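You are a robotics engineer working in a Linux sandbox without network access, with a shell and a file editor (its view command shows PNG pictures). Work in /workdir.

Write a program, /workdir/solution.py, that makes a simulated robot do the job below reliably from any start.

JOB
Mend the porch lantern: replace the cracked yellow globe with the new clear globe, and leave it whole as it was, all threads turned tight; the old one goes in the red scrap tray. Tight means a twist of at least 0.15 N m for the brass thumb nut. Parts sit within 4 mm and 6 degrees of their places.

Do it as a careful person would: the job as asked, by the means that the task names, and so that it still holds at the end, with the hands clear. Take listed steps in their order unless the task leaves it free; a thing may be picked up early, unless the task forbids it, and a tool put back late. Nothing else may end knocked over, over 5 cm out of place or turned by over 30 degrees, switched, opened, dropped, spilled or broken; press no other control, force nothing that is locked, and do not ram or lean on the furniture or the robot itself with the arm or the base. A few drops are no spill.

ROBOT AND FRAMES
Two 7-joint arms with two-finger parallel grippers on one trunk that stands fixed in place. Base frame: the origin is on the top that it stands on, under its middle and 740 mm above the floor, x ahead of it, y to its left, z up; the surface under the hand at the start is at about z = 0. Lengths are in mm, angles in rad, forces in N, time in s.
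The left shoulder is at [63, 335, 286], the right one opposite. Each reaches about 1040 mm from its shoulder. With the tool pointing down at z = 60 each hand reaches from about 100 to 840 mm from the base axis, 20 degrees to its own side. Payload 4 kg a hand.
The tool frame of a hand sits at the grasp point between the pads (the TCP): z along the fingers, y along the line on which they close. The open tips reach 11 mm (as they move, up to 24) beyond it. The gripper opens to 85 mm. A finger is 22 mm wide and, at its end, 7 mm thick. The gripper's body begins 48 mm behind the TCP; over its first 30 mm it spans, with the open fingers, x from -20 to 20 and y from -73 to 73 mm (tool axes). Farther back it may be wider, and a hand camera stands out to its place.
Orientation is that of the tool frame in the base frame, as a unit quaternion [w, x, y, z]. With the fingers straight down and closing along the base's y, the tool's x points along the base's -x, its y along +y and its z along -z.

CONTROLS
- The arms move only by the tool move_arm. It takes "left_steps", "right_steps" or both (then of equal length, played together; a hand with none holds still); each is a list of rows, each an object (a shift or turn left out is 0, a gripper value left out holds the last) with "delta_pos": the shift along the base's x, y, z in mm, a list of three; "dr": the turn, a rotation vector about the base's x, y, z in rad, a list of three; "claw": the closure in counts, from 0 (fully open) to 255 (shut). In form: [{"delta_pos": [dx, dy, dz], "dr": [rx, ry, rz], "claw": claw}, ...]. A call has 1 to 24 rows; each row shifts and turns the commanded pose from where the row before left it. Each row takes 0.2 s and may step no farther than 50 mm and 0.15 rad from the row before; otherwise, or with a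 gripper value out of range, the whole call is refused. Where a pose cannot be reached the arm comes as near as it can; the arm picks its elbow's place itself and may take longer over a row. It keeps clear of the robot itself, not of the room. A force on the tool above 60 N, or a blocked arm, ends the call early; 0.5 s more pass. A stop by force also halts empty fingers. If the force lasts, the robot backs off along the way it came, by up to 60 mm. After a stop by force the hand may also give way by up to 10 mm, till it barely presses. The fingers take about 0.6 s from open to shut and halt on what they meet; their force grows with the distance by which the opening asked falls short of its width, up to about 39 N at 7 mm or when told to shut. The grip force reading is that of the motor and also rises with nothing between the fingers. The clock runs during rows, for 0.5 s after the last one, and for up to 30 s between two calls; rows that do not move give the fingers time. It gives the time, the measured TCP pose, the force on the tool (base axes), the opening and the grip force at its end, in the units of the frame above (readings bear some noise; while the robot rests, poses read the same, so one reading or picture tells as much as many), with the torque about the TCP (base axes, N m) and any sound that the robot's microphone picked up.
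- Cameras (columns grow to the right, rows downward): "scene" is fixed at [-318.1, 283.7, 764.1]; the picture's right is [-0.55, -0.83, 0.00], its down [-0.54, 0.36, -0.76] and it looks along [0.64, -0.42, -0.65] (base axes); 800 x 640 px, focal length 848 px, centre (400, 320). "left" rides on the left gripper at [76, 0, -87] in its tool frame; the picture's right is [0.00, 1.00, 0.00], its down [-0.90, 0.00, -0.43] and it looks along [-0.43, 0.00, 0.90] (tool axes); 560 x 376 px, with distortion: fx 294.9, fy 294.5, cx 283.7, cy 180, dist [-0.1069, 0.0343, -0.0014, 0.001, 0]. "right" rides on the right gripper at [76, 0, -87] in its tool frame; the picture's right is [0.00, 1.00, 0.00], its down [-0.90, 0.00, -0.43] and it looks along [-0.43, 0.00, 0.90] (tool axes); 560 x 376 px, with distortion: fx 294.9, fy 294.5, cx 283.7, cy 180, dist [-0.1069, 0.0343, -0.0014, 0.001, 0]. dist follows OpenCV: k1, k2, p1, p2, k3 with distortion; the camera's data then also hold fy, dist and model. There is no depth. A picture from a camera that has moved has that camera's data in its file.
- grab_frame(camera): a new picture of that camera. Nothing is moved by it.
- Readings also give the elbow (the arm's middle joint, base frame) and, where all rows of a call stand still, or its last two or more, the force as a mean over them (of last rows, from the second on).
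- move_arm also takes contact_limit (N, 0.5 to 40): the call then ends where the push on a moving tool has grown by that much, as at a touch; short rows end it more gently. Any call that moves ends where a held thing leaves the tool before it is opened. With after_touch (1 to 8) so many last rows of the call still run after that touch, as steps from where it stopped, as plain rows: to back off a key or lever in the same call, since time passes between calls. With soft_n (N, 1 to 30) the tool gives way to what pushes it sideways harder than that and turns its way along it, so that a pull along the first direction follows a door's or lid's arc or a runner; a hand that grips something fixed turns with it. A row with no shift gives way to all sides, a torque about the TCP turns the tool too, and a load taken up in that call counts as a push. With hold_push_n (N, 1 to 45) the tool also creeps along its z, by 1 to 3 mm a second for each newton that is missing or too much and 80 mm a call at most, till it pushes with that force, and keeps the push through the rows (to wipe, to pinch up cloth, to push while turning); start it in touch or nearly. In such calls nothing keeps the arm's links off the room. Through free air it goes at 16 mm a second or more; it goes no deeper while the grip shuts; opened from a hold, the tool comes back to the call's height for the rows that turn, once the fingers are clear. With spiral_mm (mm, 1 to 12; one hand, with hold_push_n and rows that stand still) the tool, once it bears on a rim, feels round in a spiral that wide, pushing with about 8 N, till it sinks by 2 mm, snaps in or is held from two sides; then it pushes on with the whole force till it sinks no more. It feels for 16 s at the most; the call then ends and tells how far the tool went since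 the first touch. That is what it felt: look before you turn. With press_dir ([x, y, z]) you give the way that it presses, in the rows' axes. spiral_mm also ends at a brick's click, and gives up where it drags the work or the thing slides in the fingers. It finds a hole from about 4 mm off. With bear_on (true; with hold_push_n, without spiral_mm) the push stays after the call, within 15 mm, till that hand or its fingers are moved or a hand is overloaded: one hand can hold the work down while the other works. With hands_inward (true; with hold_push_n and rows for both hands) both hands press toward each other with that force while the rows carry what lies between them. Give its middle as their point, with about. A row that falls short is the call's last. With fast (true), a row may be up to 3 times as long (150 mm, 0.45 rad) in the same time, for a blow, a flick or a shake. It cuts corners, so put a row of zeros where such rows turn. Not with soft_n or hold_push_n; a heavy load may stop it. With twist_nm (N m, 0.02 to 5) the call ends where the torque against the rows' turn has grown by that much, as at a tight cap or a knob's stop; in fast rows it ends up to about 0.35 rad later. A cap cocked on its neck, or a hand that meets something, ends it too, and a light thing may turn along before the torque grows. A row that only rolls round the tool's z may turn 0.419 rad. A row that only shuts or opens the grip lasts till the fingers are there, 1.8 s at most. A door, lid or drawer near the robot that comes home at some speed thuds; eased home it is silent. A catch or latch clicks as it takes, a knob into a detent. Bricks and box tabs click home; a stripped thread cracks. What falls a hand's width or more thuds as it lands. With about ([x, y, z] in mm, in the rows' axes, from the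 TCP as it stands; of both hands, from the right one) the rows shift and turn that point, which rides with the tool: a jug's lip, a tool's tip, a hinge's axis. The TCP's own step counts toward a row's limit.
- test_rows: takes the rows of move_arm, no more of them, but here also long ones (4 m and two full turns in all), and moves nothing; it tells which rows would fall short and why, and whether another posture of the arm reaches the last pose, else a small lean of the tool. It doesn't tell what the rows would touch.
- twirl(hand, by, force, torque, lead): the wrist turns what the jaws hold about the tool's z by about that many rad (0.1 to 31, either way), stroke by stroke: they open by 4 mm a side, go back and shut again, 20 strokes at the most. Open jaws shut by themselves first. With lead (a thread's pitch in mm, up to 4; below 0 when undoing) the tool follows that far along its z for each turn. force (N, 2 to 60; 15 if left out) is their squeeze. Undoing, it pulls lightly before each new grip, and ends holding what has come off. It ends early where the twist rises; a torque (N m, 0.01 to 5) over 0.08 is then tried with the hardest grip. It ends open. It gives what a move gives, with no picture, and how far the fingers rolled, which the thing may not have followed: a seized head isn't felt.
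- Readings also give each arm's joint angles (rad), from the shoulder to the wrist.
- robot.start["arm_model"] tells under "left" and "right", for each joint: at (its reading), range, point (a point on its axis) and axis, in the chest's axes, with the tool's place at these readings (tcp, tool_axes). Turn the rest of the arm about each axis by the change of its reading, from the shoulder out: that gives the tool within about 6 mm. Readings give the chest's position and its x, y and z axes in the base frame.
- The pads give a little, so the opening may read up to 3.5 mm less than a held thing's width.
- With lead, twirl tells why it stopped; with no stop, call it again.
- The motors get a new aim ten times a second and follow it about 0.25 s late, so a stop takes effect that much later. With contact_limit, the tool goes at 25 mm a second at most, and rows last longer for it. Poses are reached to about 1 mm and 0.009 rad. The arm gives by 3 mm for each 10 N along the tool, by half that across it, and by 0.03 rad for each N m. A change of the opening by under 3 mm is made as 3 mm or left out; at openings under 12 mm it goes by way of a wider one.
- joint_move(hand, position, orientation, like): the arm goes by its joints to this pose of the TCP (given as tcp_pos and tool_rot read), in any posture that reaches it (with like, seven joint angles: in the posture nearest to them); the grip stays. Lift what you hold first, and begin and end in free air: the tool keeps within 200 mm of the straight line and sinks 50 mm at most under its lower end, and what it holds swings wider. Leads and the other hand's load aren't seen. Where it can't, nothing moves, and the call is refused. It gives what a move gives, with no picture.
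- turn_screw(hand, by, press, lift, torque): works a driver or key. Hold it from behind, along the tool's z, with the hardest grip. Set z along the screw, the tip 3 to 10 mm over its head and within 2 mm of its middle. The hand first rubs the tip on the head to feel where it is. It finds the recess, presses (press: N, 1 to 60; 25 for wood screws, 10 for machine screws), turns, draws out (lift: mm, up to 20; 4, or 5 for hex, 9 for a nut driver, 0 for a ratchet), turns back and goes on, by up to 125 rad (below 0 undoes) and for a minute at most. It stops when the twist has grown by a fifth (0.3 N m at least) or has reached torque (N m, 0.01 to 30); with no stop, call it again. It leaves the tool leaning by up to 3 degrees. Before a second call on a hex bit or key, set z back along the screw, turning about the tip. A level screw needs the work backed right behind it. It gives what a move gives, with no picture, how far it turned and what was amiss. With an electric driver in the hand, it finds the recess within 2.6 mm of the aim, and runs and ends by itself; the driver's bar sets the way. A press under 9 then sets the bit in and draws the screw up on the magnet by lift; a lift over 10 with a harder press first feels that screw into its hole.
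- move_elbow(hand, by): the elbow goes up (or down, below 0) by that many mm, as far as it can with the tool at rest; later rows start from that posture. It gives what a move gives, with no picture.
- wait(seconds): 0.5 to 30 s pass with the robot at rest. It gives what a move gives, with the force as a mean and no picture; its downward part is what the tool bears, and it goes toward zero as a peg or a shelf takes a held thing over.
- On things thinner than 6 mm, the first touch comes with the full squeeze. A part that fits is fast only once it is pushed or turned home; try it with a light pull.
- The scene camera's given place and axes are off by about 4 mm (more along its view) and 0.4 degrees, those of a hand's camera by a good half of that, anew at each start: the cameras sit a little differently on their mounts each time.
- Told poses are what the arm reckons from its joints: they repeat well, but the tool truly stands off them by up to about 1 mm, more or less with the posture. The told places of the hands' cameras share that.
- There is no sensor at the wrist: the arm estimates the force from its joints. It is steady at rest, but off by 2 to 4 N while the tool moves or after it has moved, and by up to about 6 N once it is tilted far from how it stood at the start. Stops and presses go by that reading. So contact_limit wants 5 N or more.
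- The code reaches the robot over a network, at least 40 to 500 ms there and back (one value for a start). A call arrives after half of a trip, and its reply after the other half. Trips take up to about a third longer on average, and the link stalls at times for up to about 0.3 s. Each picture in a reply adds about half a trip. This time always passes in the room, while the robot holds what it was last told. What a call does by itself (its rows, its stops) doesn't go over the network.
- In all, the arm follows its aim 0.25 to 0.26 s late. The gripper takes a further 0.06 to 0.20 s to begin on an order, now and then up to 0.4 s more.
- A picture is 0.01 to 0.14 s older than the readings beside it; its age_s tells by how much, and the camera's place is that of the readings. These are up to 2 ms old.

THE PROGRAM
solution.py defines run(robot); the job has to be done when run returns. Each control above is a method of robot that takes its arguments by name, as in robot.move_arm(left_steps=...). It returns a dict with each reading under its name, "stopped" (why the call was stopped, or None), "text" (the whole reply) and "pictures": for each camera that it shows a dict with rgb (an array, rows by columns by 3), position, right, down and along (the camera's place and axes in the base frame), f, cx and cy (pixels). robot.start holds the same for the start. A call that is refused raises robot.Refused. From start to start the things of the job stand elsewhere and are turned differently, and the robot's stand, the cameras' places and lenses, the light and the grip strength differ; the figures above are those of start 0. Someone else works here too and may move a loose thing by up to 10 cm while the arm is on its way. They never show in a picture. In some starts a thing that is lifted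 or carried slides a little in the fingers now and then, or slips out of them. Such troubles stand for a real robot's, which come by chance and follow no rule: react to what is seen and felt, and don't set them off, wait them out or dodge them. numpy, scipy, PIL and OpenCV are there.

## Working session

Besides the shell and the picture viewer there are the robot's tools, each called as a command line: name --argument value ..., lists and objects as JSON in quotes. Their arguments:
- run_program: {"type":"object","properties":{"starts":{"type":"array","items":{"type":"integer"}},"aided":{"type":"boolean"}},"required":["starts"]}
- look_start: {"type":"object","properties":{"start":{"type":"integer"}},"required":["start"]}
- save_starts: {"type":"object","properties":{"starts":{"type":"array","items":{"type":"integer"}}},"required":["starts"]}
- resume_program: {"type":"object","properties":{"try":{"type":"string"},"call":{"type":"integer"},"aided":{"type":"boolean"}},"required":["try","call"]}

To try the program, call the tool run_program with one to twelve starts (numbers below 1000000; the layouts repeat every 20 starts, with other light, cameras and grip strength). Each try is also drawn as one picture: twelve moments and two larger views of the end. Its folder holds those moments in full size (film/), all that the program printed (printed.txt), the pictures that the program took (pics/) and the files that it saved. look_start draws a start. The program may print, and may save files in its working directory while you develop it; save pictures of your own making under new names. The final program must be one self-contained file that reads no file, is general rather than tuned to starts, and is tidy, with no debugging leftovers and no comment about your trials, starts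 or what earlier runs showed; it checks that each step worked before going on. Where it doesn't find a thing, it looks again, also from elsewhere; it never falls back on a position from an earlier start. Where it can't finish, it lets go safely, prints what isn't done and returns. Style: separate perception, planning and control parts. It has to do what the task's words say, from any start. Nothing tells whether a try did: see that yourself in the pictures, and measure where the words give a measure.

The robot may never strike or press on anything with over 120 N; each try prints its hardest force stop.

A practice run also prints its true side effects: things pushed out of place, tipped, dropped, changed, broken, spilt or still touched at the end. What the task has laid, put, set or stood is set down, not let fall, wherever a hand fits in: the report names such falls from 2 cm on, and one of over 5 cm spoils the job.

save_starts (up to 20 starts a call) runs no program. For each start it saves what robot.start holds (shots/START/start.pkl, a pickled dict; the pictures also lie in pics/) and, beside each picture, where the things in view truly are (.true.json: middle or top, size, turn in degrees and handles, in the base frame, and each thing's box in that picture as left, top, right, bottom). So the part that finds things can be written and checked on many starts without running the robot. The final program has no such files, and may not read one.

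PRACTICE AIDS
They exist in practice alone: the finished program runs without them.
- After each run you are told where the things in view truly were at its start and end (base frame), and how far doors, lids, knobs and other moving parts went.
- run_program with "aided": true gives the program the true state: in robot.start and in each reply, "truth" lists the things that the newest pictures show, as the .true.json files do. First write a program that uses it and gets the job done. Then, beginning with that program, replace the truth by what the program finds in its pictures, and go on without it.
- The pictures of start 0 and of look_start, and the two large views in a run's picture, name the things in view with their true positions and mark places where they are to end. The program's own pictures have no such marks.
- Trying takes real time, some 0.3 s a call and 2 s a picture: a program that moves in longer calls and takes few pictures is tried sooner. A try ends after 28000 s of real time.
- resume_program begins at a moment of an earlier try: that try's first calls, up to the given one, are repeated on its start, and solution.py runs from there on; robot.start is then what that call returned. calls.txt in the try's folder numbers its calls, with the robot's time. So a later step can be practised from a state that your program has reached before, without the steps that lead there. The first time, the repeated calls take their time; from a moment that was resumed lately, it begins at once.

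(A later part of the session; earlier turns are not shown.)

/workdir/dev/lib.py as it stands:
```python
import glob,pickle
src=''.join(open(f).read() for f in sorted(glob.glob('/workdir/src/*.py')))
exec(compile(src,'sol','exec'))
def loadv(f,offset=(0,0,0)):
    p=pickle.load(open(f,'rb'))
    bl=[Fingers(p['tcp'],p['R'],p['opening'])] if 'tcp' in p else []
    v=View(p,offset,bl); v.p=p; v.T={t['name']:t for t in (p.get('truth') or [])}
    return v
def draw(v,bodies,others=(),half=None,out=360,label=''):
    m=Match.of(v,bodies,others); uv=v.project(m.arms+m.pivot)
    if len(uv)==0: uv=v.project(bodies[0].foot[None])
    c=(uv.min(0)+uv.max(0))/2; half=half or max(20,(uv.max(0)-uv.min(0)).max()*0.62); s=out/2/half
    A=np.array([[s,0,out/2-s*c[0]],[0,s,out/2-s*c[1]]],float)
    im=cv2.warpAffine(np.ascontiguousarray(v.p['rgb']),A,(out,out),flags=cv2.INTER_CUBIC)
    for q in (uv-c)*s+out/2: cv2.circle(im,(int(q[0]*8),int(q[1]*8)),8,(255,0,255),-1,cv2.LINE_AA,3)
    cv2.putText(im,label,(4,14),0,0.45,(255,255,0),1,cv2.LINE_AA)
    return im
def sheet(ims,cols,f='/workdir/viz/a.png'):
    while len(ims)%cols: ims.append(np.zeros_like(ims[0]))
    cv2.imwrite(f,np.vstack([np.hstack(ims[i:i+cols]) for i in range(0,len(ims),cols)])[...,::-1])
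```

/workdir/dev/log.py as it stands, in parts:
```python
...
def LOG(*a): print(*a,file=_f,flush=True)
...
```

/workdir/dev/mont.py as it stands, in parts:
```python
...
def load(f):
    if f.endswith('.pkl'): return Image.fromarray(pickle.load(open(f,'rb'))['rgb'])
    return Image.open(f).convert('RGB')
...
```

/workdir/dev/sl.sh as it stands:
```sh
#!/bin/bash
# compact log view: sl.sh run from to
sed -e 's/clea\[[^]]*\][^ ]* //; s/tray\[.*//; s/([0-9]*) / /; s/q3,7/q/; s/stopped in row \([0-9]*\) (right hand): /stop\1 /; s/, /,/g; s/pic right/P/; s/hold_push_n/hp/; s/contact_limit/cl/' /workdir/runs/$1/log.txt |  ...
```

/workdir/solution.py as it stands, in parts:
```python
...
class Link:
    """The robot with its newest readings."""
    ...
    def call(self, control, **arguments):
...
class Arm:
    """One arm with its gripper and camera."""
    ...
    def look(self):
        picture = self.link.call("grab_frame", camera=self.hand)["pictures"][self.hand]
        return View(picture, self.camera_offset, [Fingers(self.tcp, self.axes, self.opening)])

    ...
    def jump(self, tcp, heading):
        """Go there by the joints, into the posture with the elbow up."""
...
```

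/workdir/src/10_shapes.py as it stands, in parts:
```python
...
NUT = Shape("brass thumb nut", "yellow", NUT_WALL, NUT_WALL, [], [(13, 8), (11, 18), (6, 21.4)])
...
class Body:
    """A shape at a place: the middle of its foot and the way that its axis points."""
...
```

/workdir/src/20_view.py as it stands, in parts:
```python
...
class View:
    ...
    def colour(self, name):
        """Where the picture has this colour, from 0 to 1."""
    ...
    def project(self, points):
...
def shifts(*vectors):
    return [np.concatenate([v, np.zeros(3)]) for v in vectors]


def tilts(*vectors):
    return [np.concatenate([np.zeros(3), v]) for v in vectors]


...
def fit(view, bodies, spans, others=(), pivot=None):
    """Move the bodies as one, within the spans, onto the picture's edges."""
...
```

View /workdir/start0/pics/000_scene.png

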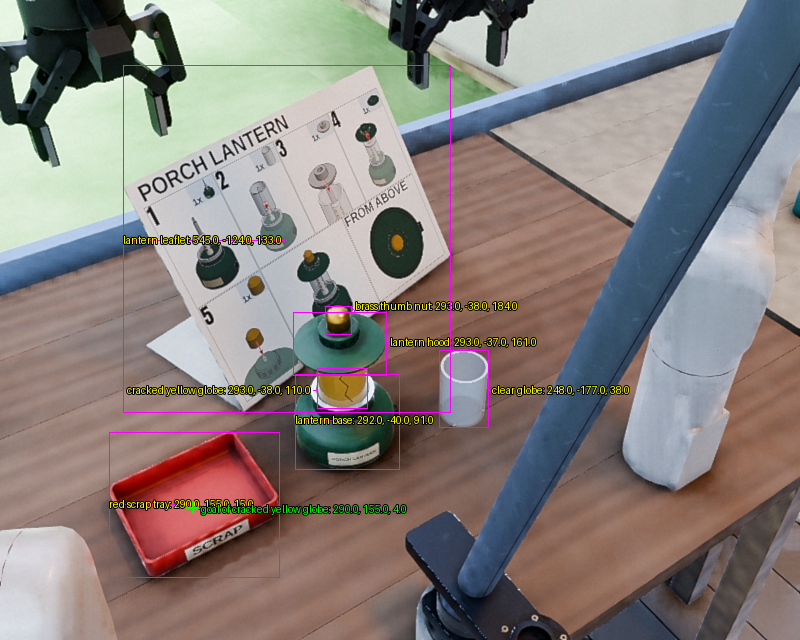

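```bash
cd /workdir; for s in 8 0 2; do echo == $s; bash dev/sl.sh 006_start$s | grep -E "P base|OBE|OPPED|^ld|stop|hp" | sed -e 's/ crac.*//; s/ h-\?[0-9.]* \[[^]]*\]//' | cut -c1-150 | tail -32; done
```

```text
== 8
#66 P base[372,-42,91]/-121/0 hood[373,-39,161]/-121/0 nut[374,-40,211]/-36/0
#68 P base[372,-42,91]/-121/0 hood[373,-39,161]/-121/0 nut[373,-40,236]/-67/0
ld brass thumb nut [-0.36 -1.66 25.  ] 0.44
#69 P base[372,-42,91]/-121/0 hood[373,-39,161]/-121/0 nut[373,-40,236]/-67/0
#72 323.1s rm [368.6,-37.9,207.0] F [-1.1,0.2,0.4] Tz 0.06 op 25.9 34 q -0.0 2.3 {'cl': 6.0} ['stop3 TOUCH']
OBE brass thumb nut [-4.  0.] foot [368.9 -39.6 182. ] True
#73 P base[372,-42,91]/-121/0 hood[373,-39,161]/-121/0 nut[370,-38,193]/-67/1
#80 329.2s rm [372.9,-36.8,203.8] F [-1.5,-1.3,0.7] Tz 0.06 op 25.9 34 q -0.0 2.3 {'cl': 6.0} ['stop3 TOUCH']
OBE brass thumb nut [0.  1.5] foot [373.2 -38.5 178.8] True
#81 P base[372,-40,91]/-121/0 hood[374,-37,161]/-121/1 nut[374,-37,190]/-67/0
#85 334.4s rm [372.0,-37.8,206.9] F [-0.3,-0.8,-0.5] Tz 0.11 op 25.9 34 q -0.0 2.3 {'cl': 6.0} ['stop3 TOUCH']
OBE brass thumb nut [0. 0.] foot [372.2 -39.6 181.9] True
#86 P base[369,-44,91]/-121/0 hood[370,-41,161]/-121/0 nut[373,-38,193]/-67/0
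#90 338.0s rm [372.4,-37.9,206.7] F [-1.5,-0.7,1.0] Tz 0.0 op 25.9 34 q -0.0 2.3 {'cl': 6.0} ['stop2 TOUCH']
#91 350.0s rm [374.8,-38.8,206.0] F [0.7,-3.5,10.7] Tz 0.05 op 25.9 34 q 1.2 -2.5 {'hp': 12,'twist_nm': 0.2} 
#92 P base[369,-43,91]/-121/0 hood[370,-41,161]/-121/0 nut[376,-38,193]/-16/0
#96 367.4s rm [375.6,-35.3,196.8] F [2.7,4.4,12.5] Tz 0.01 op 5.7 33 q 0.0 -3.1 {'hp': 12,'twist_nm': 0.2} 
#97 P base[375,-36,91]/-142/0 hood[377,-34,161]/-140/1 nut[436,217,11]/129/180
#101 377.9s rm [374.5,-43.5,198.3] F [0.0,-4.0,1.0] Tz 0.07 op 20.8 34 q -1.4 0.7 {'hp': 12,'twist_nm': 0.2} ['stop3 the torque grew by the amount ask
#102 P base[369,-56,93]/178/2 hood[372,-53,163]/147/7 nut[436,217,11]/129/180
OPPED after -0.884037215133834
#106 P base[369,-59,91]/177/0 hood[372,-59,161]/146/0 nut[436,217,11]/129/180
#108 388.7s rm [373.9,-47.1,198.1] F [-2.9,-2.4,-0.5] Tz 0.04 op 20.8 34 q -0.0 2.0  ['stop1 the held thing left the tool']
#109 393.7s rm [374.5,-48.0,197.1] F [-6.6,-9.2,25.4] Tz 0.19 op 20.8 34 q 0.1 1.5 {'hp': 25,'twist_nm': 0.3} 
#110 P base[365,-54,92]/172/1 hood[369,-53,162]/-34/4 nut[436,217,11]/129/180
#113 P base[364,-55,91]/171/0 hood[366,-56,161]/-34/0 nut[436,217,11]/129/180
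#116 402.3s rm [373.6,-48.2,197.2] F [-6.1,-10.8,27.6] Tz 0.2 op 20.8 33 q 0.2 0.9 {'hp': 25,'twist_nm': 0.45} 
#117 P base[362,-52,92]/168/1 hood[366,-51,162]/-69/4 nut[436,217,11]/129/180
#120 P base[361,-53,91]/168/0 hood[363,-53,161]/-69/0 nut[436,217,11]/129/180
#123 410.4s rm [374.7,-48.8,196.8] F [-4.4,-11.2,25.4] Tz 0.05 op 20.5 34 q 0.3 0.4 {'hp': 25,'twist_nm': 0.7} 
#124 P base[361,-51,92]/167/1 hood[364,-51,162]/-102/8 nut[436,217,11]/129/180
#127 P base[361,-52,91]/167/0 hood[363,-52,161]/-101/0 nut[436,217,11]/129/180
== 0
#29 115.5s rm [292.7,-36.5,199.1] F [0.7,-4.2,10.3] Tz 0.05 op 25.5 38 q 0.1 3.1 {'hp': 10} 
#30 P base[292,-40,91]/-109/0 hood[292,-36,161]/0/0 nut[293,-37,189]/-60/0
#33 131.1s rm [292.9,-36.4,198.7] F [0.9,-4.2,8.3] Tz 0.02 op 25.5 39 q 0.1 3.1 {'hp': 10} 
#34 P base[292,-40,91]/-109/0 hood[293,-37,161]/-64/0 nut[293,-37,190]/-112/0
#37 146.5s rm [293.4,-36.2,200.9] F [-0.3,0.1,11.4] Tz -0.05 op 26.1 39 q 0.1 3.1 {'hp': 10} 
#38 P base[292,-40,91]/-109/0 hood[292,-37,161]/-91/0 nut[293,-37,190]/-163/0
#40 P base[292,-40,91]/-109/0 hood[292,-37,161]/-91/0 nut[292,-36,210]/-163/0
#42 P base[292,-40,91]/-109/0 hood[292,-37,161]/-91/0 nut[291,-36,239]/154/0
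ld brass thumb nut [-0.76  2.72 25.  ] 0.55
#43 P base[292,-40,91]/-109/0 hood[292,-37,161]/-91/0 nut[291,-36,239]/154/0
#46 155.2s rm [293.9,-38.6,200.5] F [-1.4,-1.5,0.6] Tz 0.01 op 26.1 38 q 0.0 2.3 {'cl': 6.0} ['stop4 TOUCH']
OBE brass thumb nut [3. 0.] foot [294.6 -35.9 175.5] True
#47 P base[292,-42,91]/-109/0 hood[293,-38,161]/-90/0 nut[293,-39,190]/153/0
#54 161.9s rm [290.9,-40.4,203.5] F [-3.0,-1.2,0.6] Tz 0.09 op 26.1 39 q 0.0 2.3 {'cl': 6.0} ['stop4 TOUCH']
OBE brass thumb nut [ 0. -2.] foot [291.6 -37.7 178.5] True
#55 P base[289,-47,91]/-109/0 hood[290,-44,161]/-91/0 nut[290,-41,193]/153/0
#62 168.2s rm [291.2,-39.1,203.6] F [-1.8,0.3,0.6] Tz 0.01 op 26.1 39 q 0.0 2.3 {'cl': 6.0} ['stop4 TOUCH']
OBE brass thumb nut [0. 0.] foot [291.9 -36.4 178.6] True
#63 P base[289,-47,91]/-109/0 hood[290,-44,161]/-91/0 nut[291,-39,193]/153/0
#69 173.6s rm [290.7,-38.4,201.7] F [-2.7,-1.0,1.2] Tz 0.09 op 26.1 39 q -0.0 2.3 {'cl': 6.0} ['stop4 TOUCH']
#70 183.4s rm [293.3,-38.5,200.9] F [0.2,-1.8,13.3] Tz 0.05 op 25.5 39 q 1.0 -2.7 {'hp': 12,'twist_nm': 0.3} 
#71 P base[289,-47,91]/-109/0 hood[290,-44,161]/-91/0 nut[293,-39,193]/-152/0
#75 199.3s rm [289.1,-31.5,198.6] F [-2.5,1.7,0.4] Tz 0.04 op 5.7 38 q -1.1 -0.6 {'hp': 12,'twist_nm': 0.3} ['stop7 the torque grew by the amount aske
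#76 P base[289,-28,92]/-139/1 hood[292,-27,162]/6/1 nut[178,-88,11]/-135/162
OPPED after -2.396320318624193
#80 P base[289,-26,91]/-139/0 hood[290,-23,161]/5/0 nut[178,-88,11]/-135/162
#83 217.6s rm [283.7,-34.1,185.2] F [-3.1,-2.6,2.1] Tz 0.15 op 0.0 31 q 0.1 1.5 {'hp': 25,'twist_nm': 0.3} ['stop11 the torque grew by the amount aske
#84 P base[293,-14,96]/-143/6 hood[302,-5,166]/-86/3 nut[178,-88,11]/-135/162
#87 P base[299,-8,100]/-143/11 hood[313,5,168]/-87/2 nut[178,-88,11]/-135/162
#90 225.3s rm [280.7,-32.3,184.6] F [-12.5,-7.1,23.7] Tz 0.08 op 0.0 29 q 0.2 1.0 {'hp': 25,'twist_nm': 0.45} 
#91 P base[294,-12,97]/-149/7 hood[306,-6,166]/-91/3 nut[178,-88,11]/-135/162
#94 P base[279,-16,93]/-150/3 hood[277,-12,163]/56/4 nut[178,-88,11]/-135/162
== 2
#30 P base[260,-41,91]/-116/0 hood[262,-38,161]/46/0 nut[261,-39,189]/-54/0
#33 132.2s rm [260.3,-38.8,200.8] F [-1.9,0.0,4.9] Tz -0.01 op 25.6 29 q 0.2 3.1 {'hp': 7,'soft_n': 3} 
#34 P base[260,-41,91]/-116/0 hood[262,-39,161]/20/0 nut[261,-38,190]/-106/1
#37 148.1s rm [260.2,-39.3,199.8] F [-2.2,0.3,5.2] Tz -0.02 op 26.0 29 q 0.1 3.1 {'hp': 7,'soft_n': 3} 
#38 P base[260,-41,91]/-116/0 hood[262,-39,161]/20/0 nut[261,-38,190]/-156/1
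#40 P base[260,-41,91]/-116/0 hood[262,-39,161]/20/0 nut[261,-39,212]/-156/1
#42 P base[260,-41,91]/-116/0 hood[262,-39,161]/20/0 nut[260,-38,241]/165/1
ld brass thumb nut [-2.16  1.15 25.  ] 0.65
#43 P base[260,-41,91]/-116/0 hood[262,-39,161]/20/0 nut[260,-38,240]/165/1
#49 159.4s rm [258.8,-36.9,199.2] F [-1.2,-0.9,2.3] Tz 0.18 op 25.6 29 q -0.0 2.3 {'cl': 6.0} ['stop4 TOUCH']
OBE brass thumb nut [0.  2.5] foot [260.8 -35.4 174.2] True
#50 P base[259,-39,91]/-116/0 hood[261,-37,161]/19/0 nut[260,-37,190]/165/0
#57 166.2s rm [258.5,-40.6,202.1] F [-1.3,-0.1,1.0] Tz 0.22 op 25.6 29 q -0.0 2.3 {'cl': 6.0} ['stop3 TOUCH']
OBE brass thumb nut [0. 0.] foot [260.5 -39.1 177.1] True
#58 P base[256,-44,91]/-116/0 hood[256,-41,161]/20/0 nut[260,-40,193]/165/0
#61 169.5s rm [258.6,-39.7,202.1] F [-1.5,0.2,-0.4] Tz 0.15 op 25.6 29 q -0.0 2.3 {'cl': 6.0} ['stop4 TOUCH']
#62 178.1s rm [257.5,-41.1,198.6] F [-4.7,-6.8,11.0] Tz 0.15 op 25.6 29 q 0.8 -2.8 {'hp': 12,'twist_nm': 0.4} 
#63 P base[257,-43,91]/-116/0 hood[258,-40,161]/19/0 nut[258,-39,190]/-140/0
#67 196.1s rm [258.0,-40.2,197.0] F [-3.3,-2.8,9.4] Tz 0.01 op 25.6 29 q 0.1 -3.1 {'hp': 12,'twist_nm': 0.4} 
#68 P base[256,-43,91]/-116/0 hood[258,-40,161]/61/0 nut[258,-40,189]/-87/0
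#72 213.1s rm [257.8,-40.2,196.6] F [-4.5,-4.3,14.4] Tz 0.02 op 25.6 29 q 0.0 -3.1 {'hp': 12,'twist_nm': 0.4} 
#73 P base[256,-43,91]/-117/0 hood[258,-40,160]/164/0 nut[257,-41,188]/-38/0
#77 233.6s rm [256.7,-39.4,196.8] F [-4.1,-4.3,17.6] Tz 0.09 op 25.2 29 q 0.1 -3.1 {'hp': 12,'twist_nm': 0.4} 
#78 P base[254,-43,91]/-123/0 hood[256,-41,160]/-132/0 nut[256,-40,187]/14/0
#82 252.8s rm [257.4,-38.5,193.6] F [-5.6,-2.1,10.2] Tz 0.04 op 38.4 28 q 0.1 -3.1 {'hp': 12,'twist_nm': 0.4} 
#83 P base[254,-42,91]/-123/0 hood[257,-40,161]/-140/5 nut[256,-40,187]/13/0
#85 260.0s rm [258.8,-39.7,195.7] F [-1.7,0.1,-0.4] Tz 0.0 op 42.0 0 q -1.8 1.2  ['stop14 the held thing left the tool']
#87 263.6s rm [258.3,-41.4,196.8] F [-0.3,-0.8,0.1] Tz 0.16 op 25.6 28 q -1.6 0.4 {'hp': 12,'twist_nm': 0.4} ['stop3 the torque grew by the amount ask
#88 P base[255,-42,91]/-121/0 hood[256,-40,160]/125/0 nut[256,-40,187]/-40/0
OPPED after -0.9657447830588879
#92 P base[255,-42,91]/-121/0 hood[256,-40,161]/125/0 nut[256,-40,187]/-40/0
#93 270.4s rj [249.7,-45.7,194.6] F [-1.0,-0.3,0.8] Tz 0.12 op 53.2 0 q -1.4 0.6  ['stops so far: 1,the hardest at 69 N','stopped (right hand): the fo
```

```bash
cd /workdir; ls runs/006_start6/*.pkl | tr '\n' ' '; cat > dev/t2.py <<'E'
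exec(open('/workdir/dev/lib.py').read())
ims=[]
for f in ['006_start6/p030','006_start6/p032','006_start6/p034','006_start6/p040','006_start8/p066','006_start8/p068','006_start0/p040','006_start0/p042','006_start2/p040','006_start2/p042']:
    v=loadv('/workdir/runs/%s.pkl'%f); p=v.p
    c=v.project((p['tcp']+p['R']@[0,0,14.])[None])[0].astype(int)
    im=p['rgb'][c[1]-60:c[1]+60,c[0]-70:c[0]+70]
    y=(v.colour('yellow')[c[1]-60:c[1]+60,c[0]-70:c[0]+70]*255).astype(np.uint8)
    ims.append(cv2.resize(np.vstack([im,np.dstack([y]*3)]),None,fx=2,fy=2,interpolation=cv2.INTER_CUBIC))
sheet(ims,5)
E
python3 dev/t2.py; python3 - <<'E'
import json,glob,numpy as np
for s in range(20):
    T={}
    for f in glob.glob(f'/workdir/shots/{s}/**/*.true.json',recursive=True):
        d=json.load(open(f))
        for t in (d if isinstance(d,list) else d.get('things',d)): T[t['name']]=t
    if s==0: print(T['lantern leaflet'])
    print(s,*[f"{k.split()[-1][:4]}{[int(v) for v in T[k]['centre'][:2]]}/{int(T[k]['yaw'])}" for k in ('lantern hood','clear globe','red scrap tray','lantern leaflet') if k in T])
E
```

```text
runs/006_start6/p003.pkl runs/006_start6/p005.pkl runs/006_start6/p009.pkl runs/006_start6/p012.pkl runs/006_start6/p015.pkl runs/006_start6/p018.pkl runs/006_start6/p021.pkl runs/006_start6/p024.pkl runs/006_start6/p027.pkl runs/006_start6/p030.pkl runs/006_start6/p032.pkl runs/006_start6/p034.pkl runs/006_start6/p035.pkl runs/006_start6/p040.pkl runs/006_start6/p045.pkl runs/006_start6/p050.pkl runs/006_start6/p055.pkl runs/006_start6/p060.pkl runs/006_start6/p064.pkl runs/006_start6/p068.pkl runs/006_start6/p071.pkl {'name': 'lantern leaflet', 'centre': [545.0, -124.0, 133.0], 'size': [420.0, 193.0, 265.0], 'yaw': -73.0, 'tilt': 0, 'foot_top_z': [0.0, 265.0], 'box': [-15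, 117, 268, 352]}
0 hood[293, -37]/-109 glob[248, -177]/119 tray[290, 155]/-90 leaf[545, -124]/-73
1 hood[188, -49]/-74 glob[312, 24]/178 tray[290, 155]/-90 leaf[564, 45]/-96
2 hood[260, -39]/-116 glob[193, -197]/62 tray[290, 155]/-90 leaf[592, 4]/-88
3 hood[261, -45]/94 glob[128, 125]/21
4 hood[291, -111]/-124 glob[32, -92]/1 leaf[563, -28]/-91
5 hood[317, -110]/-79 glob[147, -64]/69 tray[290, 155]/-90 leaf[574, -19]/-95
6 hood[332, 43]/-114 glob[254, -126]/-82 tray[290, 255]/-90 leaf[575, 54]/-91
7 hood[342, -174]/-102 glob[215, -245]/61 leaf[563, -107]/-93
8 hood[374, -39]/-122 glob[181, -29]/-53 tray[290, 155]/-90 leaf[613, -47]/-93
9 hood[174, -63]/-98 glob[136, -197]/-179 leaf[491, -60]/-83
10 hood[268, -23]/-69 glob[136, -93]/-130 tray[290, 155]/-90 leaf[568, -16]/-83
11 hood[227, -70]/-82 glob[141, -193]/9 leaf[550, -20]/-107
12 hood[328, -166]/-85 glob[158, -1]/47 tray[290, 105]/-90 leaf[595, -64]/-97
13 hood[182, -33]/-48 glob[348, -81]/-133 tray[290, 205]/-90 leaf[547, -78]/-88
14 hood[142, -2]/-87 glob[319, -53]/82 tray[190, 205]/-90 leaf[484, 94]/-86
15 hood[219, -6]/-81 glob[211, -146]/-86 tray[290, 155]/-90 leaf[588, -70]/-72
16 hood[188, -125]/-87 glob[182, -267]/-169 tray[190, 55]/-90 leaf[441, -17]/-76
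17 hood[235, 29]/-101 glob[88, -193]/-59 tray[240, 205]/-90 leaf[422, 177]/-89
18 hood[278, -28]/-117 glob[320, -162]/88 tray[240, 205]/-90 leaf[534, 82]/-77
19 hood[155, -11]/-100 glob[324, -85]/60 tray[290, 155]/-90 leaf[500, -129]/-88
```

View /workdir/viz/a.png

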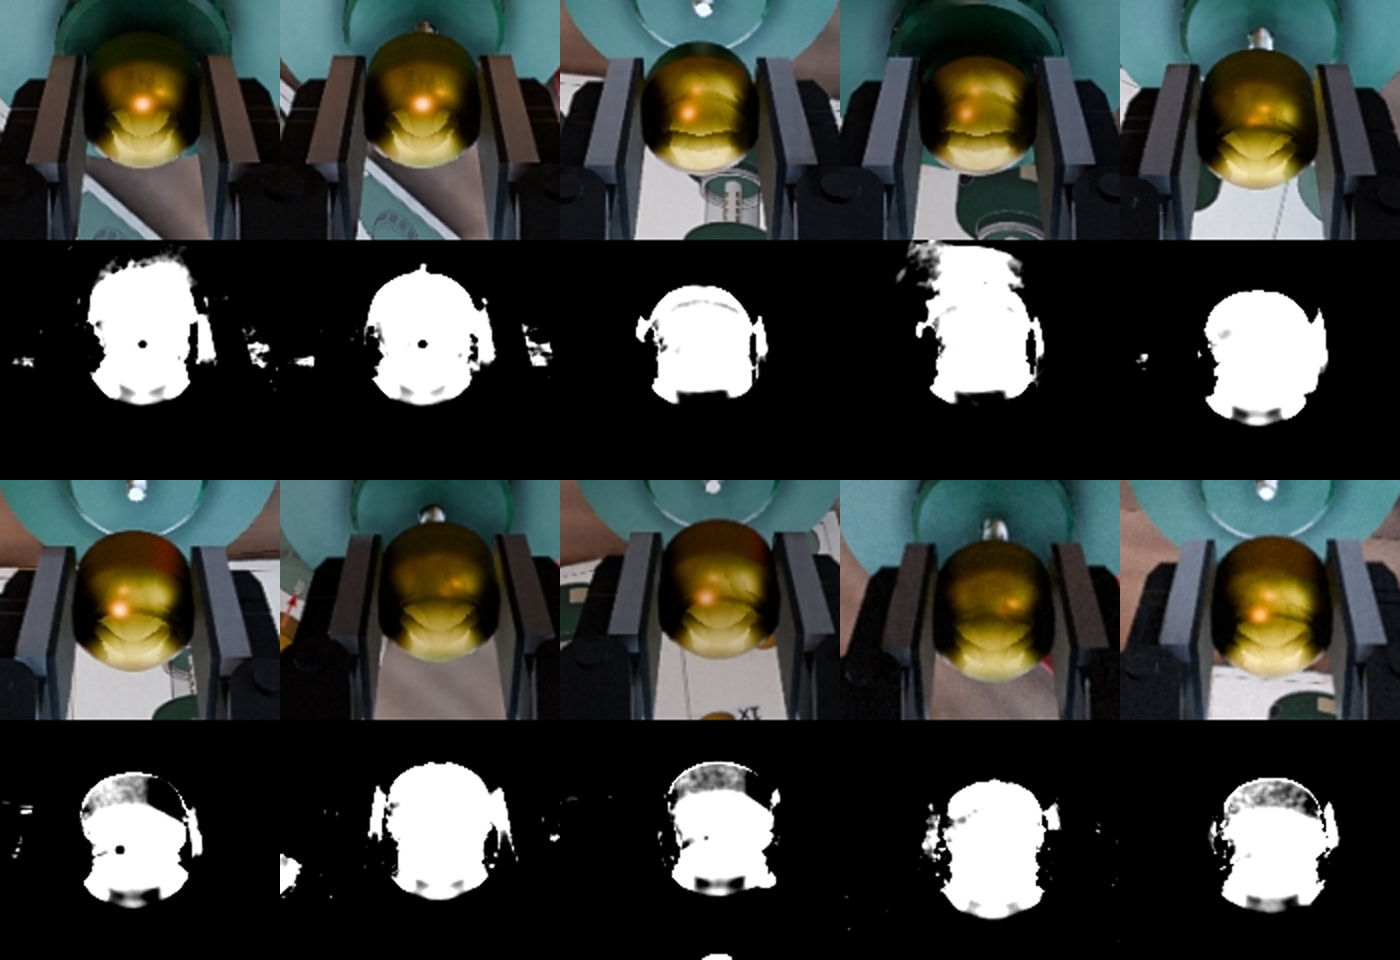

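```bash
cd /workdir; for s in 10 12; do echo == $s; bash dev/sl.sh 006_start$s | grep -E "OBE|^ld|stop|^en" | sed -e 's/ crac.*//; s/ h-\?[0-9.]* \[[^]]*\]//; s/Tz.*op/op/; s/ q .*stop/ stop/' | cut -c1-110; done; cat > dev/t2.py <<'E'
exec(open('/workdir/dev/lib.py').read())
import re
ims=[]
for f,dz in [('006_start6/p030',29),('006_start6/p032',29),('006_start6/p034',29),('006_start8/p066',25),('006_start8/p068',25),('006_start0/p040',21),('006_start0/p042',21),('006_start2/p040',20),('006_start2/p042',20)]:
    off=[float(x) for x in re.search(r'calibrated \[([^]]*)\]',open('/workdir/runs/%s/log.txt'%f.split('/')[0]).read()).group(1).split()][2:]
    v=loadv('/workdir/runs/%s.pkl'%f,off); p=v.p; X,Y,Z=p['R'].T
    t=v.T['brass thumb nut']; tl=p['R'].T@(np.array(t['centre'])-p['tcp'])
    b=Body(NUT,p['tcp']+dz*Z,-Z)
    v.edges=(lambda e: lambda s: e(False))(v.edges)
    out=[]
    for sp in (shifts(4*X),shifts(4*X,3*Z),shifts(3*X)+tilts(0.4*Y),shifts(3*X,3*Z)+tilts(0.4*Y)):
        bb,r=fit(v,[b],sp+shifts(0.7*Y),pivot=b.foot-11*Z); c=p['R'].T@(bb[0].foot+11*bb[0].axis-p['tcp'])
        out.append('%s t%5.1f r%.2f'%(c.round(1),np.degrees(bb[0].axis@X),r))
    print(f,tl.round(1),t['tilt'],' | '.join(out)); ims.append(draw(v,bb,out=280))
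sheet(ims,5)
E
python3 dev/t2.py
```

```text
== 10
#44 164.7s rm [400.2,-330.0,24.0] F [-0.1,1.1,1.2] op4 TOUCH']
en [268.9 -21.2   0. ] 0.71
ld hood [ 2.00e-02 -2.20e-01  3.49e+01] 0.62
#59 182.7s rm [269.1,-21.3,182.6] F [-1.4,0.2,2.4] op5 TOUCH']
OBE hood [0. 0.] foot [269.  -21.2 147.7] True
#67 189.8s rm [270.4,-21.0,182.6] F [-0.6,0.5,2.4] op5 TOUCH']
OBE hood [1.5 0. ] foot [270.3 -20.9 147.7] True
#75 196.3s rm [269.3,-20.6,195.5] F [0.2,0.5,0.6] op4 TOUCH']
OBE hood [0.  1.5] foot [269.2 -20.5 160.6] True
#82 202.1s rm [266.4,-21.1,195.7] F [0.4,0.6,2.5] op4 TOUCH']
OBE hood [-2.5  0. ] foot [266.3 -21.  160.8] True
#90 208.5s rm [269.1,-24.3,195.4] F [-0.4,-0.8,1.9] op4 TOUCH']
OBE hood [ 0.  -3.5] foot [269.  -24.2 160.5] True
#97 217.8s rm [300.2,-420.0,34.5] F [0.1,-0.3,1.7] op4 TOUCH']
en [269.3 -20.8   0. ] 0.8
ld reflector [-0.65 -0.2  33.2 ] 0.71
#115 239.6s rm [270.0,-20.9,174.0] F [-0.7,-0.3,3.1] op9 TOUCH']
OBE reflector [0. 0.] foot [269.4 -21.4 140.8] True
#123 246.7s rm [271.3,-20.5,195.9] F [-1.1,0.6,3.0] op6 TOUCH']
OBE reflector [1.5 0. ] foot [270.7 -21.  162.7] True
#131 253.8s rm [269.4,-19.6,195.9] F [-0.3,0.4,3.1] op6 TOUCH']
OBE reflector [0.  1.5] foot [268.8 -20.1 162.7] True
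#136 258.3s rm [267.0,-20.3,195.9] F [0.7,-0.3,2.5] op5 TOUCH']
OBE reflector [-2.5  0. ] foot [266.4 -20.8 162.7] True
#144 265.3s rm [269.8,-22.9,195.9] F [0.4,0.6,4.3] op5 TOUCH']
OBE reflector [ 0.  -3.5] foot [269.2 -23.4 162.7] True
#151 274.4s rm [419.9,-429.9,32.9] F [-1.0,-0.2,1.4] op4 TOUCH']
en [269.7 -20.5   0. ] 0.82
ld
#169 294.8s rm [269.2,-19.6,145.2] F [-0.4,-0.3,2.5] op4 TOUCH']
OBE
#175 300.1s rm [271.3,-20.2,145.3] F [-1.4,0.7,2.7] op4 TOUCH']
OBE
#180 304.5s rm [269.8,-19.3,145.1] F [0.0,-0.2,2.5] op4 TOUCH']
OBE
#188 311.4s rm [268.3,-20.3,145.2] F [1.5,-0.9,2.4] op4 TOUCH']
OBE
#193 316.0s rm [269.7,-22.8,145.0] F [-0.1,0.0,1.9] op4 TOUCH']
OBE
== 12
#44 166.4s rm [399.8,-330.1,23.0] F [-0.4,-1.9,0.1] op4 TOUCH']
en [ 329.4 -170.1    0. ] 0.7
ld hood [ 0.98  1.14 35.5 ] 0.6
#56 181.7s rm [328.2,-169.6,183.4] F [-2.0,-1.1,0.4] op5 TOUCH']
OBE hood [0. 0.] foot [ 329.6 -170.1  147.9] True
#61 186.5s rm [327.3,-170.6,196.0] F [-0.5,-0.8,0.2] op4 TOUCH']
OBE hood [-1. -1.] foot [ 328.7 -171.1  160.5] True
#69 193.7s rm [330.3,-169.3,195.1] F [-0.5,-0.7,-2.1] op4 TOUCH']
OBE hood [2. 0.] foot [ 331.7 -169.8  159.6] True
#77 200.8s rm [328.2,-166.0,195.8] F [-0.7,-1.2,-0.5] op4 TOUCH']
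OBE hood [0. 3.] foot [ 329.6 -166.5  160.3] True
#82 205.3s rm [332.3,-169.3,195.6] F [0.2,-2.3,-0.7] op4 TOUCH']
OBE hood [4. 0.] foot [ 333.7 -169.8  160.1] True
#89 214.0s rm [300.6,-420.0,37.8] F [-0.3,-1.8,1.3] op4 TOUCH']
en [ 329.9 -169.5    0. ] 0.76
ld reflector [ 0.47  0.7  33.1 ] 0.72
#107 236.6s rm [329.4,-168.8,173.9] F [-1.2,-1.9,0.2] op9 TOUCH']
OBE reflector [0. 0.] foot [ 330.  -169.2  140.8] True
#115 244.3s rm [328.1,-169.3,196.4] F [0.7,-1.8,-0.4] op5 TOUCH']
OBE reflector [-1. -1.] foot [ 328.7 -169.7  163.3] True
#122 251.2s rm [331.7,-168.8,195.7] F [0.0,-1.3,-0.3] op5 TOUCH']
OBE reflector [2. 0.] foot [ 332.3 -169.2  162.6] True
#130 258.8s rm [329.7,-166.3,195.6] F [-0.3,-1.3,-0.1] op6 TOUCH']
OBE reflector [0. 3.] foot [ 330.3 -166.7  162.5] True
#138 266.0s rm [333.4,-168.7,208.4] F [0.6,-1.3,-0.9] op3 TOUCH']
OBE reflector [4. 0.] foot [ 334.  -169.1  175.3] True
#145 274.2s rm [420.6,-430.2,36.4] F [0.2,-0.9,-1.1] op4 TOUCH']
en [ 330.4 -169.6    0. ] 0.79
#153 286.1s rm [330.8,-169.5,180.4] F [-0.3,-1.1,-0.9] op3 the held thing left the tool']
006_start6/p030 [-0.3  0.2 18.2] 0 [ 0.7 -0.7 18. ] t -0.0 r0.54 | [-1.4 -0.4 21.1] t -0.0 r0.58 | [ 1.5 -0.4 18. ] t 10.8 r0.58 | [ 1.3 -0.4 18.4] t 10.7 r0.58
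006_start6/p032 [-1.2 -0.2 17.8] 0 [ 0.7 -0.7 18. ] t  0.0 r0.69 | [-1.5 -0.5 21. ] t  0.0 r0.73 | [ 1.4 -0.5 18. ] t 10.9 r0.74 | [-1.5 -0.5 21. ] t -0.6 r0.73
006_start6/p034 [-0.5  0.1 17.3] 17 [-1.7 -1.1 18. ] t -0.0 r0.70 | [-5.2 -0.9 22.9] t -0.0 r0.80 | [-0.3 -1.  18. ] t 16.6 r0.80 | [-5.3 -1.  23. ] t -0.7 r0.80
006_start8/p066 [-1.4 -0.5 13.9] 0 [ 0.7 -0.3 14. ] t  0.0 r0.74 | [-1.4 -0.3 16.9] t  0.0 r0.79 | [ 1.6 -0.3 14. ] t 12.0 r0.79 | [-1.3 -0.2 16.8] t  0.9 r0.79
006_start8/p068 [-0.8 -0.6 14.6] 0 [ 0.6 -1.2 14. ] t  0.0 r0.77 | [-1.7 -1.  16.9] t  0.0 r0.82 | [ 1.4 -1.1 14. ] t 12.7 r0.82 | [-1.7 -1.1 16.9] t -0.2 r0.82
006_start0/p040 [ 0.2 -0.1 10.6] 0 [ 1.8  1.3 10. ] t  0.0 r0.59 | [-0.6  1.4 13.4] t  0.0 r0.72 | [ 2.8  1.3 10.1] t 14.9 r0.70 | [4.5 1.4 8.5] t 20.3 r0.70
006_start0/p042 [ 0.4  0.1 10.9] 0 [ 2.4  1.6 10. ] t -0.0 r0.74 | [-0.1  1.4 13.6] t -0.0 r0.82 | [ 3.4  1.5 10.1] t 14.2 r0.80 | [ 0.6  1.4 13.1] t  5.1 r0.83
006_start2/p040 [-1.3  0.2 10. ] 1 [0.9 1.3 9. ] t -0.0 r0.63 | [-1.5  1.1 12.2] t -0.0 r0.70 | [2.  1.3 9.1] t 14.7 r0.72 | [ 0.1  1.3 11. ] t 10.3 r0.72
006_start2/p042 [-0.5 -0.3  9.2] 1 [1.2 0.7 9. ] t  0.0 r0.73 | [-1.1  0.6 12.6] t  0.0 r0.75 | [2.6 0.4 9. ] t 13.8 r0.75 | [ 0.6  0.5 11.1] t  8.3 r0.75
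```

View /workdir/viz/a.png

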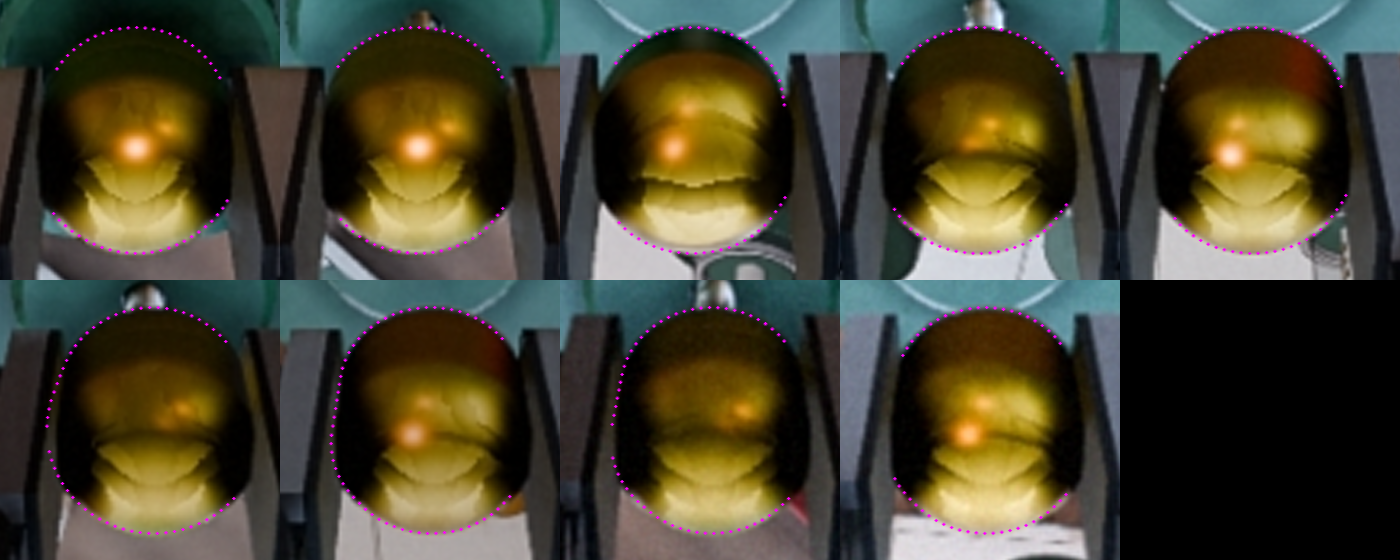

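```bash
cd /workdir; cat > dev/e6.py <<'E'
def run(robot):
    link=Link(robot); M=robot.start['arm_model']
    L,A=Arm(link,'left',M['left']),Arm(link,'right',M['right'])
    for t in robot.start['truth']: TR[t['name']]=t
    _pk.dump(robot.start,open('start.pkl','wb'))
    L.jump([280,450,460],1.25); A.jump([280,-450,460],-1.25)
    L.look(); A.look(); link.call('grab_frame',camera='scene')
    r=link.call('test_rows',right_steps=[{'delta_pos':[-280,450,0]},{'delta_pos':[0,0,-400]}]); LOG({k:v for k,v in r.items()})
E
cat src/*.py dev/log.py dev/e6.py > solution.py
```

```text
(no output)
```

run_program --starts '[20,21,22,23,24,25,26,27,28,29,30,31]' --aided true

```text
start 20: the program ran to its end; ended at 21 s after 6 calls; force stops 0; side effects: none; picture: runs/007_start20/film.png
truly, at the start (base frame, mm): lantern base middle [292.0, -40.0, 91.0], turned -109.0 degrees; clear globe middle [248.0, -177.0, 38.0], turned 119.0 degrees; lantern hood middle [293.0, -37.0, 161.0], turned -109.0 degrees; brass thumb nut middle [293.0, -38.0, 184.0], turned -109.0 degrees; cracked yellow globe middle [293.0, -38.0, 110.0], turned -109.0 degrees; scrap top [290.0, 155.0, 4.0], turned -90.0 degrees; lantern leaflet middle [545.0, -124.0, 133.0], turned -73.0 degrees; red scrap tray middle [290.0, 155.0, 15.0], turned -90.0 degrees
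truly, at the end (base frame, mm): lantern base middle [292.0, -40.0, 91.0], turned -109.0 degrees; clear globe middle [248.0, -177.0, 38.0], turned 119.0 degrees; lantern hood middle [293.0, -37.0, 161.0], turned -109.0 degrees; brass thumb nut middle [293.0, -38.0, 184.0], turned -109.0 degrees; cracked yellow globe middle [293.0, -38.0, 110.0], turned -109.0 degrees; scrap top [290.0, 155.0, 4.0], turned -90.0 degrees

start 21: the program ran to its end; ended at 21 s after 6 calls; force stops 0; side effects: none; picture: runs/007_start21/film.png
truly, at the start (base frame, mm): lantern base middle [189.0, -52.0, 91.0], turned -74.0 degrees; clear globe middle [312.0, 24.0, 38.0], turned 178.0 degrees; lantern hood middle [188.0, -49.0, 161.0], turned -74.0 degrees; brass thumb nut middle [188.0, -49.0, 184.0], turned -74.0 degrees; cracked yellow globe middle [188.0, -49.0, 110.0], turned -74.0 degrees; scrap top [290.0, 155.0, 4.0], turned -90.0 degrees; lantern leaflet middle [564.0, 45.0, 133.0], turned -96.0 degrees; red scrap tray middle [290.0, 155.0, 15.0], turned -90.0 degrees
truly, at the end (base frame, mm): lantern base middle [189.0, -52.0, 91.0], turned -74.0 degrees; clear globe middle [312.0, 24.0, 38.0], turned 178.0 degrees; lantern hood middle [188.0, -49.0, 161.0], turned -74.0 degrees; brass thumb nut middle [188.0, -49.0, 184.0], turned -74.0 degrees; cracked yellow globe middle [188.0, -49.0, 110.0], turned -74.0 degrees; scrap top [290.0, 155.0, 4.0], turned -90.0 degrees

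start 22: the program ran to its end; ended at 21 s after 6 calls; force stops 0; side effects: none; picture: runs/007_start22/film.png
truly, at the start (base frame, mm): lantern base middle [259.0, -42.0, 91.0], turned -116.0 degrees; clear globe middle [193.0, -197.0, 38.0], turned 62.0 degrees; lantern hood middle [260.0, -39.0, 161.0], turned -116.0 degrees; brass thumb nut middle [260.0, -39.0, 184.0], turned -116.0 degrees; cracked yellow globe middle [260.0, -39.0, 110.0], turned -116.0 degrees; scrap top [290.0, 155.0, 4.0], turned -90.0 degrees; lantern leaflet middle [592.0, 4.0, 133.0], turned -88.0 degrees; red scrap tray middle [290.0, 155.0, 15.0], turned -90.0 degrees
truly, at the end (base frame, mm): lantern base middle [259.0, -42.0, 91.0], turned -116.0 degrees; clear globe middle [193.0, -197.0, 38.0], turned 62.0 degrees; lantern hood middle [260.0, -39.0, 161.0], turned -116.0 degrees; brass thumb nut middle [260.0, -39.0, 184.0], turned -116.0 degrees; cracked yellow globe middle [260.0, -39.0, 110.0], turned -116.0 degrees; scrap top [290.0, 155.0, 4.0], turned -90.0 degrees

start 23: the program ran to its end; ended at 22 s after 6 calls; force stops 0; side effects: none; picture: runs/007_start23/film.png
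truly, at the start (base frame, mm): lantern base middle [261.0, -42.0, 91.0], turned 94.0 degrees; clear globe middle [128.0, 125.0, 38.0], turned 21.0 degrees; lantern hood middle [261.0, -45.0, 161.0], turned 94.0 degrees; brass thumb nut middle [261.0, -45.0, 184.0], turned 94.0 degrees; scrap top [68.0, -140.0, 4.0], turned 97.0 degrees
truly, at the end (base frame, mm): lantern base middle [261.0, -42.0, 91.0], turned 94.0 degrees; clear globe middle [128.0, 125.0, 38.0], turned 21.0 degrees; lantern hood middle [261.0, -45.0, 161.0], turned 94.0 degrees; brass thumb nut middle [261.0, -45.0, 184.0], turned 94.0 degrees; cracked yellow globe middle [261.0, -45.0, 110.0], turned 94.0 degrees; scrap top [68.0, -140.0, 4.0], turned 97.0 degrees

start 24: the program ran to its end; ended at 22 s after 6 calls; force stops 0; side effects: none; picture: runs/007_start24/film.png
truly, at the start (base frame, mm): lantern base middle [289.0, -114.0, 91.0], turned -124.0 degrees; clear globe middle [32.0, -92.0, 38.0], turned 1.0 degrees; lantern hood middle [291.0, -111.0, 161.0], turned -124.0 degrees; brass thumb nut middle [291.0, -111.0, 184.0], turned -124.0 degrees; cracked yellow globe middle [291.0, -111.0, 110.0], turned -124.0 degrees; scrap top [240.0, 105.0, 4.0], turned -90.0 degrees; lantern leaflet middle [563.0, -28.0, 133.0], turned -91.0 degrees
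truly, at the end (base frame, mm): lantern base middle [289.0, -114.0, 91.0], turned -124.0 degrees; clear globe middle [32.0, -92.0, 38.0], turned 1.0 degrees; lantern hood middle [291.0, -111.0, 161.0], turned -124.0 degrees; brass thumb nut middle [291.0, -111.0, 184.0], turned -124.0 degrees; cracked yellow globe middle [291.0, -111.0, 110.0], turned -124.0 degrees; scrap top [240.0, 105.0, 4.0], turned -90.0 degrees

start 25: the program ran to its end; ended at 21 s after 6 calls; force stops 0; side effects: none; picture: runs/007_start25/film.png
truly, at the start (base frame, mm): lantern base middle [318.0, -113.0, 91.0], turned -79.0 degrees; clear globe middle [147.0, -64.0, 38.0], turned 69.0 degrees; lantern hood middle [317.0, -110.0, 161.0], turned -79.0 degrees; brass thumb nut middle [317.0, -110.0, 184.0], turned -79.0 degrees; cracked yellow globe middle [317.0, -110.0, 110.0], turned -79.0 degrees; scrap top [290.0, 155.0, 4.0], turned -90.0 degrees; lantern leaflet middle [574.0, -19.0, 133.0], turned -95.0 degrees; red scrap tray middle [290.0, 155.0, 15.0], turned -90.0 degrees
truly, at the end (base frame, mm): lantern base middle [318.0, -113.0, 91.0], turned -79.0 degrees; clear globe middle [147.0, -64.0, 38.0], turned 69.0 degrees; lantern hood middle [317.0, -110.0, 161.0], turned -79.0 degrees; brass thumb nut middle [317.0, -110.0, 184.0], turned -79.0 degrees; cracked yellow globe middle [317.0, -110.0, 110.0], turned -79.0 degrees; scrap top [290.0, 155.0, 4.0], turned -90.0 degrees

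start 26: the program ran to its end; ended at 21 s after 6 calls; force stops 0; side effects: none; picture: runs/007_start26/film.png
truly, at the start (base frame, mm): lantern base middle [331.0, 40.0, 91.0], turned -114.0 degrees; clear globe middle [254.0, -126.0, 38.0], turned -82.0 degrees; lantern hood middle [332.0, 43.0, 161.0], turned -114.0 degrees; brass thumb nut middle [332.0, 43.0, 184.0], turned -114.0 degrees; scrap top [290.0, 255.0, 4.0], turned -90.0 degrees; lantern leaflet middle [575.0, 54.0, 133.0], turned -91.0 degrees; red scrap tray middle [290.0, 255.0, 15.0], turned -90.0 degrees
truly, at the end (base frame, mm): lantern base middle [331.0, 40.0, 91.0], turned -114.0 degrees; clear globe middle [254.0, -126.0, 38.0], turned -82.0 degrees; lantern hood middle [332.0, 43.0, 161.0], turned -114.0 degrees; brass thumb nut middle [332.0, 43.0, 184.0], turned -114.0 degrees; cracked yellow globe middle [332.0, 43.0, 110.0], turned -114.0 degrees; scrap top [290.0, 255.0, 4.0], turned -90.0 degrees

start 27: the program ran to its end; ended at 16 s after 6 calls; force stops 0; side effects: none; picture: runs/007_start27/film.png
truly, at the start (base frame, mm): lantern base middle [341.0, -177.0, 91.0], turned -102.0 degrees; clear globe middle [215.0, -245.0, 38.0], turned 61.0 degrees; lantern hood middle [342.0, -174.0, 161.0], turned -102.0 degrees; brass thumb nut middle [342.0, -174.0, 184.0], turned -102.0 degrees; cracked yellow globe middle [342.0, -174.0, 110.0], turned -102.0 degrees; scrap top [290.0, 55.0, 4.0], turned -90.0 degrees; lantern leaflet middle [563.0, -107.0, 133.0], turned -93.0 degrees; red scrap tray middle [290.0, 55.0, 15.0], turned -90.0 degrees
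truly, at the end (base frame, mm): lantern base middle [341.0, -177.0, 91.0], turned -102.0 degrees; clear globe middle [215.0, -245.0, 38.0], turned 61.0 degrees; lantern hood middle [342.0, -174.0, 161.0], turned -102.0 degrees; brass thumb nut middle [342.0, -174.0, 184.0], turned -102.0 degrees; cracked yellow globe middle [342.0, -174.0, 110.0], turned -102.0 degrees; scrap top [290.0, 55.0, 4.0], turned -90.0 degrees

start 28: the program ran to its end; ended at 21 s after 6 calls; force stops 0; side effects: none; picture: runs/007_start28/film.png
truly, at the start (base frame, mm): lantern base middle [372.0, -41.0, 91.0], turned -122.0 degrees; clear globe middle [181.0, -29.0, 38.0], turned -54.0 degrees; lantern hood middle [374.0, -39.0, 161.0], turned -122.0 degrees; brass thumb nut middle [373.0, -39.0, 184.0], turned -122.0 degrees; cracked yellow globe middle [374.0, -39.0, 110.0], turned -122.0 degrees; scrap top [290.0, 155.0, 4.0], turned -90.0 degrees; lantern leaflet middle [613.0, -47.0, 133.0], turned -93.0 degrees; red scrap tray middle [290.0, 155.0, 15.0], turned -90.0 degrees
truly, at the end (base frame, mm): lantern base middle [372.0, -41.0, 91.0], turned -122.0 degrees; clear globe middle [181.0, -29.0, 38.0], turned -54.0 degrees; lantern hood middle [374.0, -39.0, 161.0], turned -122.0 degrees; brass thumb nut middle [373.0, -39.0, 184.0], turned -122.0 degrees; cracked yellow globe middle [374.0, -39.0, 110.0], turned -122.0 degrees; scrap top [290.0, 155.0, 4.0], turned -90.0 degrees

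start 29: the program ran to its end; ended at 21 s after 6 calls; force stops 0; side effects: none; picture: runs/007_start29/film.png
truly, at the start (base frame, mm): lantern base middle [174.0, -66.0, 91.0], turned -98.0 degrees; clear globe middle [136.0, -197.0, 38.0], turned -179.0 degrees; lantern hood middle [175.0, -63.0, 161.0], turned -98.0 degrees; brass thumb nut middle [175.0, -63.0, 184.0], turned -98.0 degrees; cracked yellow globe middle [175.0, -63.0, 110.0], turned -98.0 degrees; scrap top [240.0, 105.0, 4.0], turned -90.0 degrees; lantern leaflet middle [491.0, -60.0, 133.0], turned -83.0 degrees; red scrap tray middle [240.0, 105.0, 15.0], turned -90.0 degrees
truly, at the end (base frame, mm): lantern base middle [174.0, -66.0, 91.0], turned -98.0 degrees; clear globe middle [136.0, -197.0, 38.0], turned -179.0 degrees; lantern hood middle [175.0, -63.0, 161.0], turned -98.0 degrees; brass thumb nut middle [175.0, -63.0, 184.0], turned -98.0 degrees; cracked yellow globe middle [175.0, -63.0, 110.0], turned -98.0 degrees; scrap top [240.0, 105.0, 4.0], turned -90.0 degrees

start 30: the program ran to its end; ended at 21 s after 6 calls; force stops 0; side effects: none; picture: runs/007_start30/film.png
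truly, at the start (base frame, mm): lantern base middle [270.0, -26.0, 91.0], turned -69.0 degrees; clear globe middle [136.0, -93.0, 38.0], turned -130.0 degrees; lantern hood middle [268.0, -23.0, 161.0], turned -69.0 degrees; brass thumb nut middle [268.0, -23.0, 184.0], turned -69.0 degrees; scrap top [290.0, 155.0, 4.0], turned -90.0 degrees; red scrap tray middle [290.0, 155.0, 15.0], turned -90.0 degrees; lantern leaflet middle [568.0, -16.0, 133.0], turned -83.0 degrees
truly, at the end (base frame, mm): lantern base middle [270.0, -26.0, 91.0], turned -69.0 degrees; clear globe middle [136.0, -93.0, 38.0], turned -130.0 degrees; lantern hood middle [268.0, -23.0, 161.0], turned -69.0 degrees; brass thumb nut middle [268.0, -23.0, 184.0], turned -69.0 degrees; cracked yellow globe middle [268.0, -23.0, 110.0], turned -69.0 degrees; scrap top [290.0, 155.0, 4.0], turned -90.0 degrees

start 31: the program ran to its end; ended at 21 s after 6 calls; force stops 0; side effects: none; picture: runs/007_start31/film.png
truly, at the start (base frame, mm): lantern base middle [228.0, -73.0, 91.0], turned -82.0 degrees; clear globe middle [141.0, -193.0, 38.0], turned 9.0 degrees; lantern hood middle [227.0, -70.0, 161.0], turned -82.0 degrees; brass thumb nut middle [227.0, -70.0, 184.0], turned -82.0 degrees; cracked yellow globe middle [227.0, -70.0, 110.0], turned -82.0 degrees; scrap top [240.0, 155.0, 4.0], turned -90.0 degrees; lantern leaflet middle [550.0, -20.0, 133.0], turned -107.0 degrees
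truly, at the end (base frame, mm): lantern base middle [228.0, -73.0, 91.0], turned -82.0 degrees; clear globe middle [141.0, -193.0, 38.0], turned 9.0 degrees; lantern hood middle [227.0, -70.0, 161.0], turned -82.0 degrees; brass thumb nut middle [227.0, -70.0, 184.0], turned -82.0 degrees; cracked yellow globe middle [227.0, -70.0, 110.0], turned -82.0 degrees; scrap top [240.0, 155.0, 4.0], turned -90.0 degrees
```

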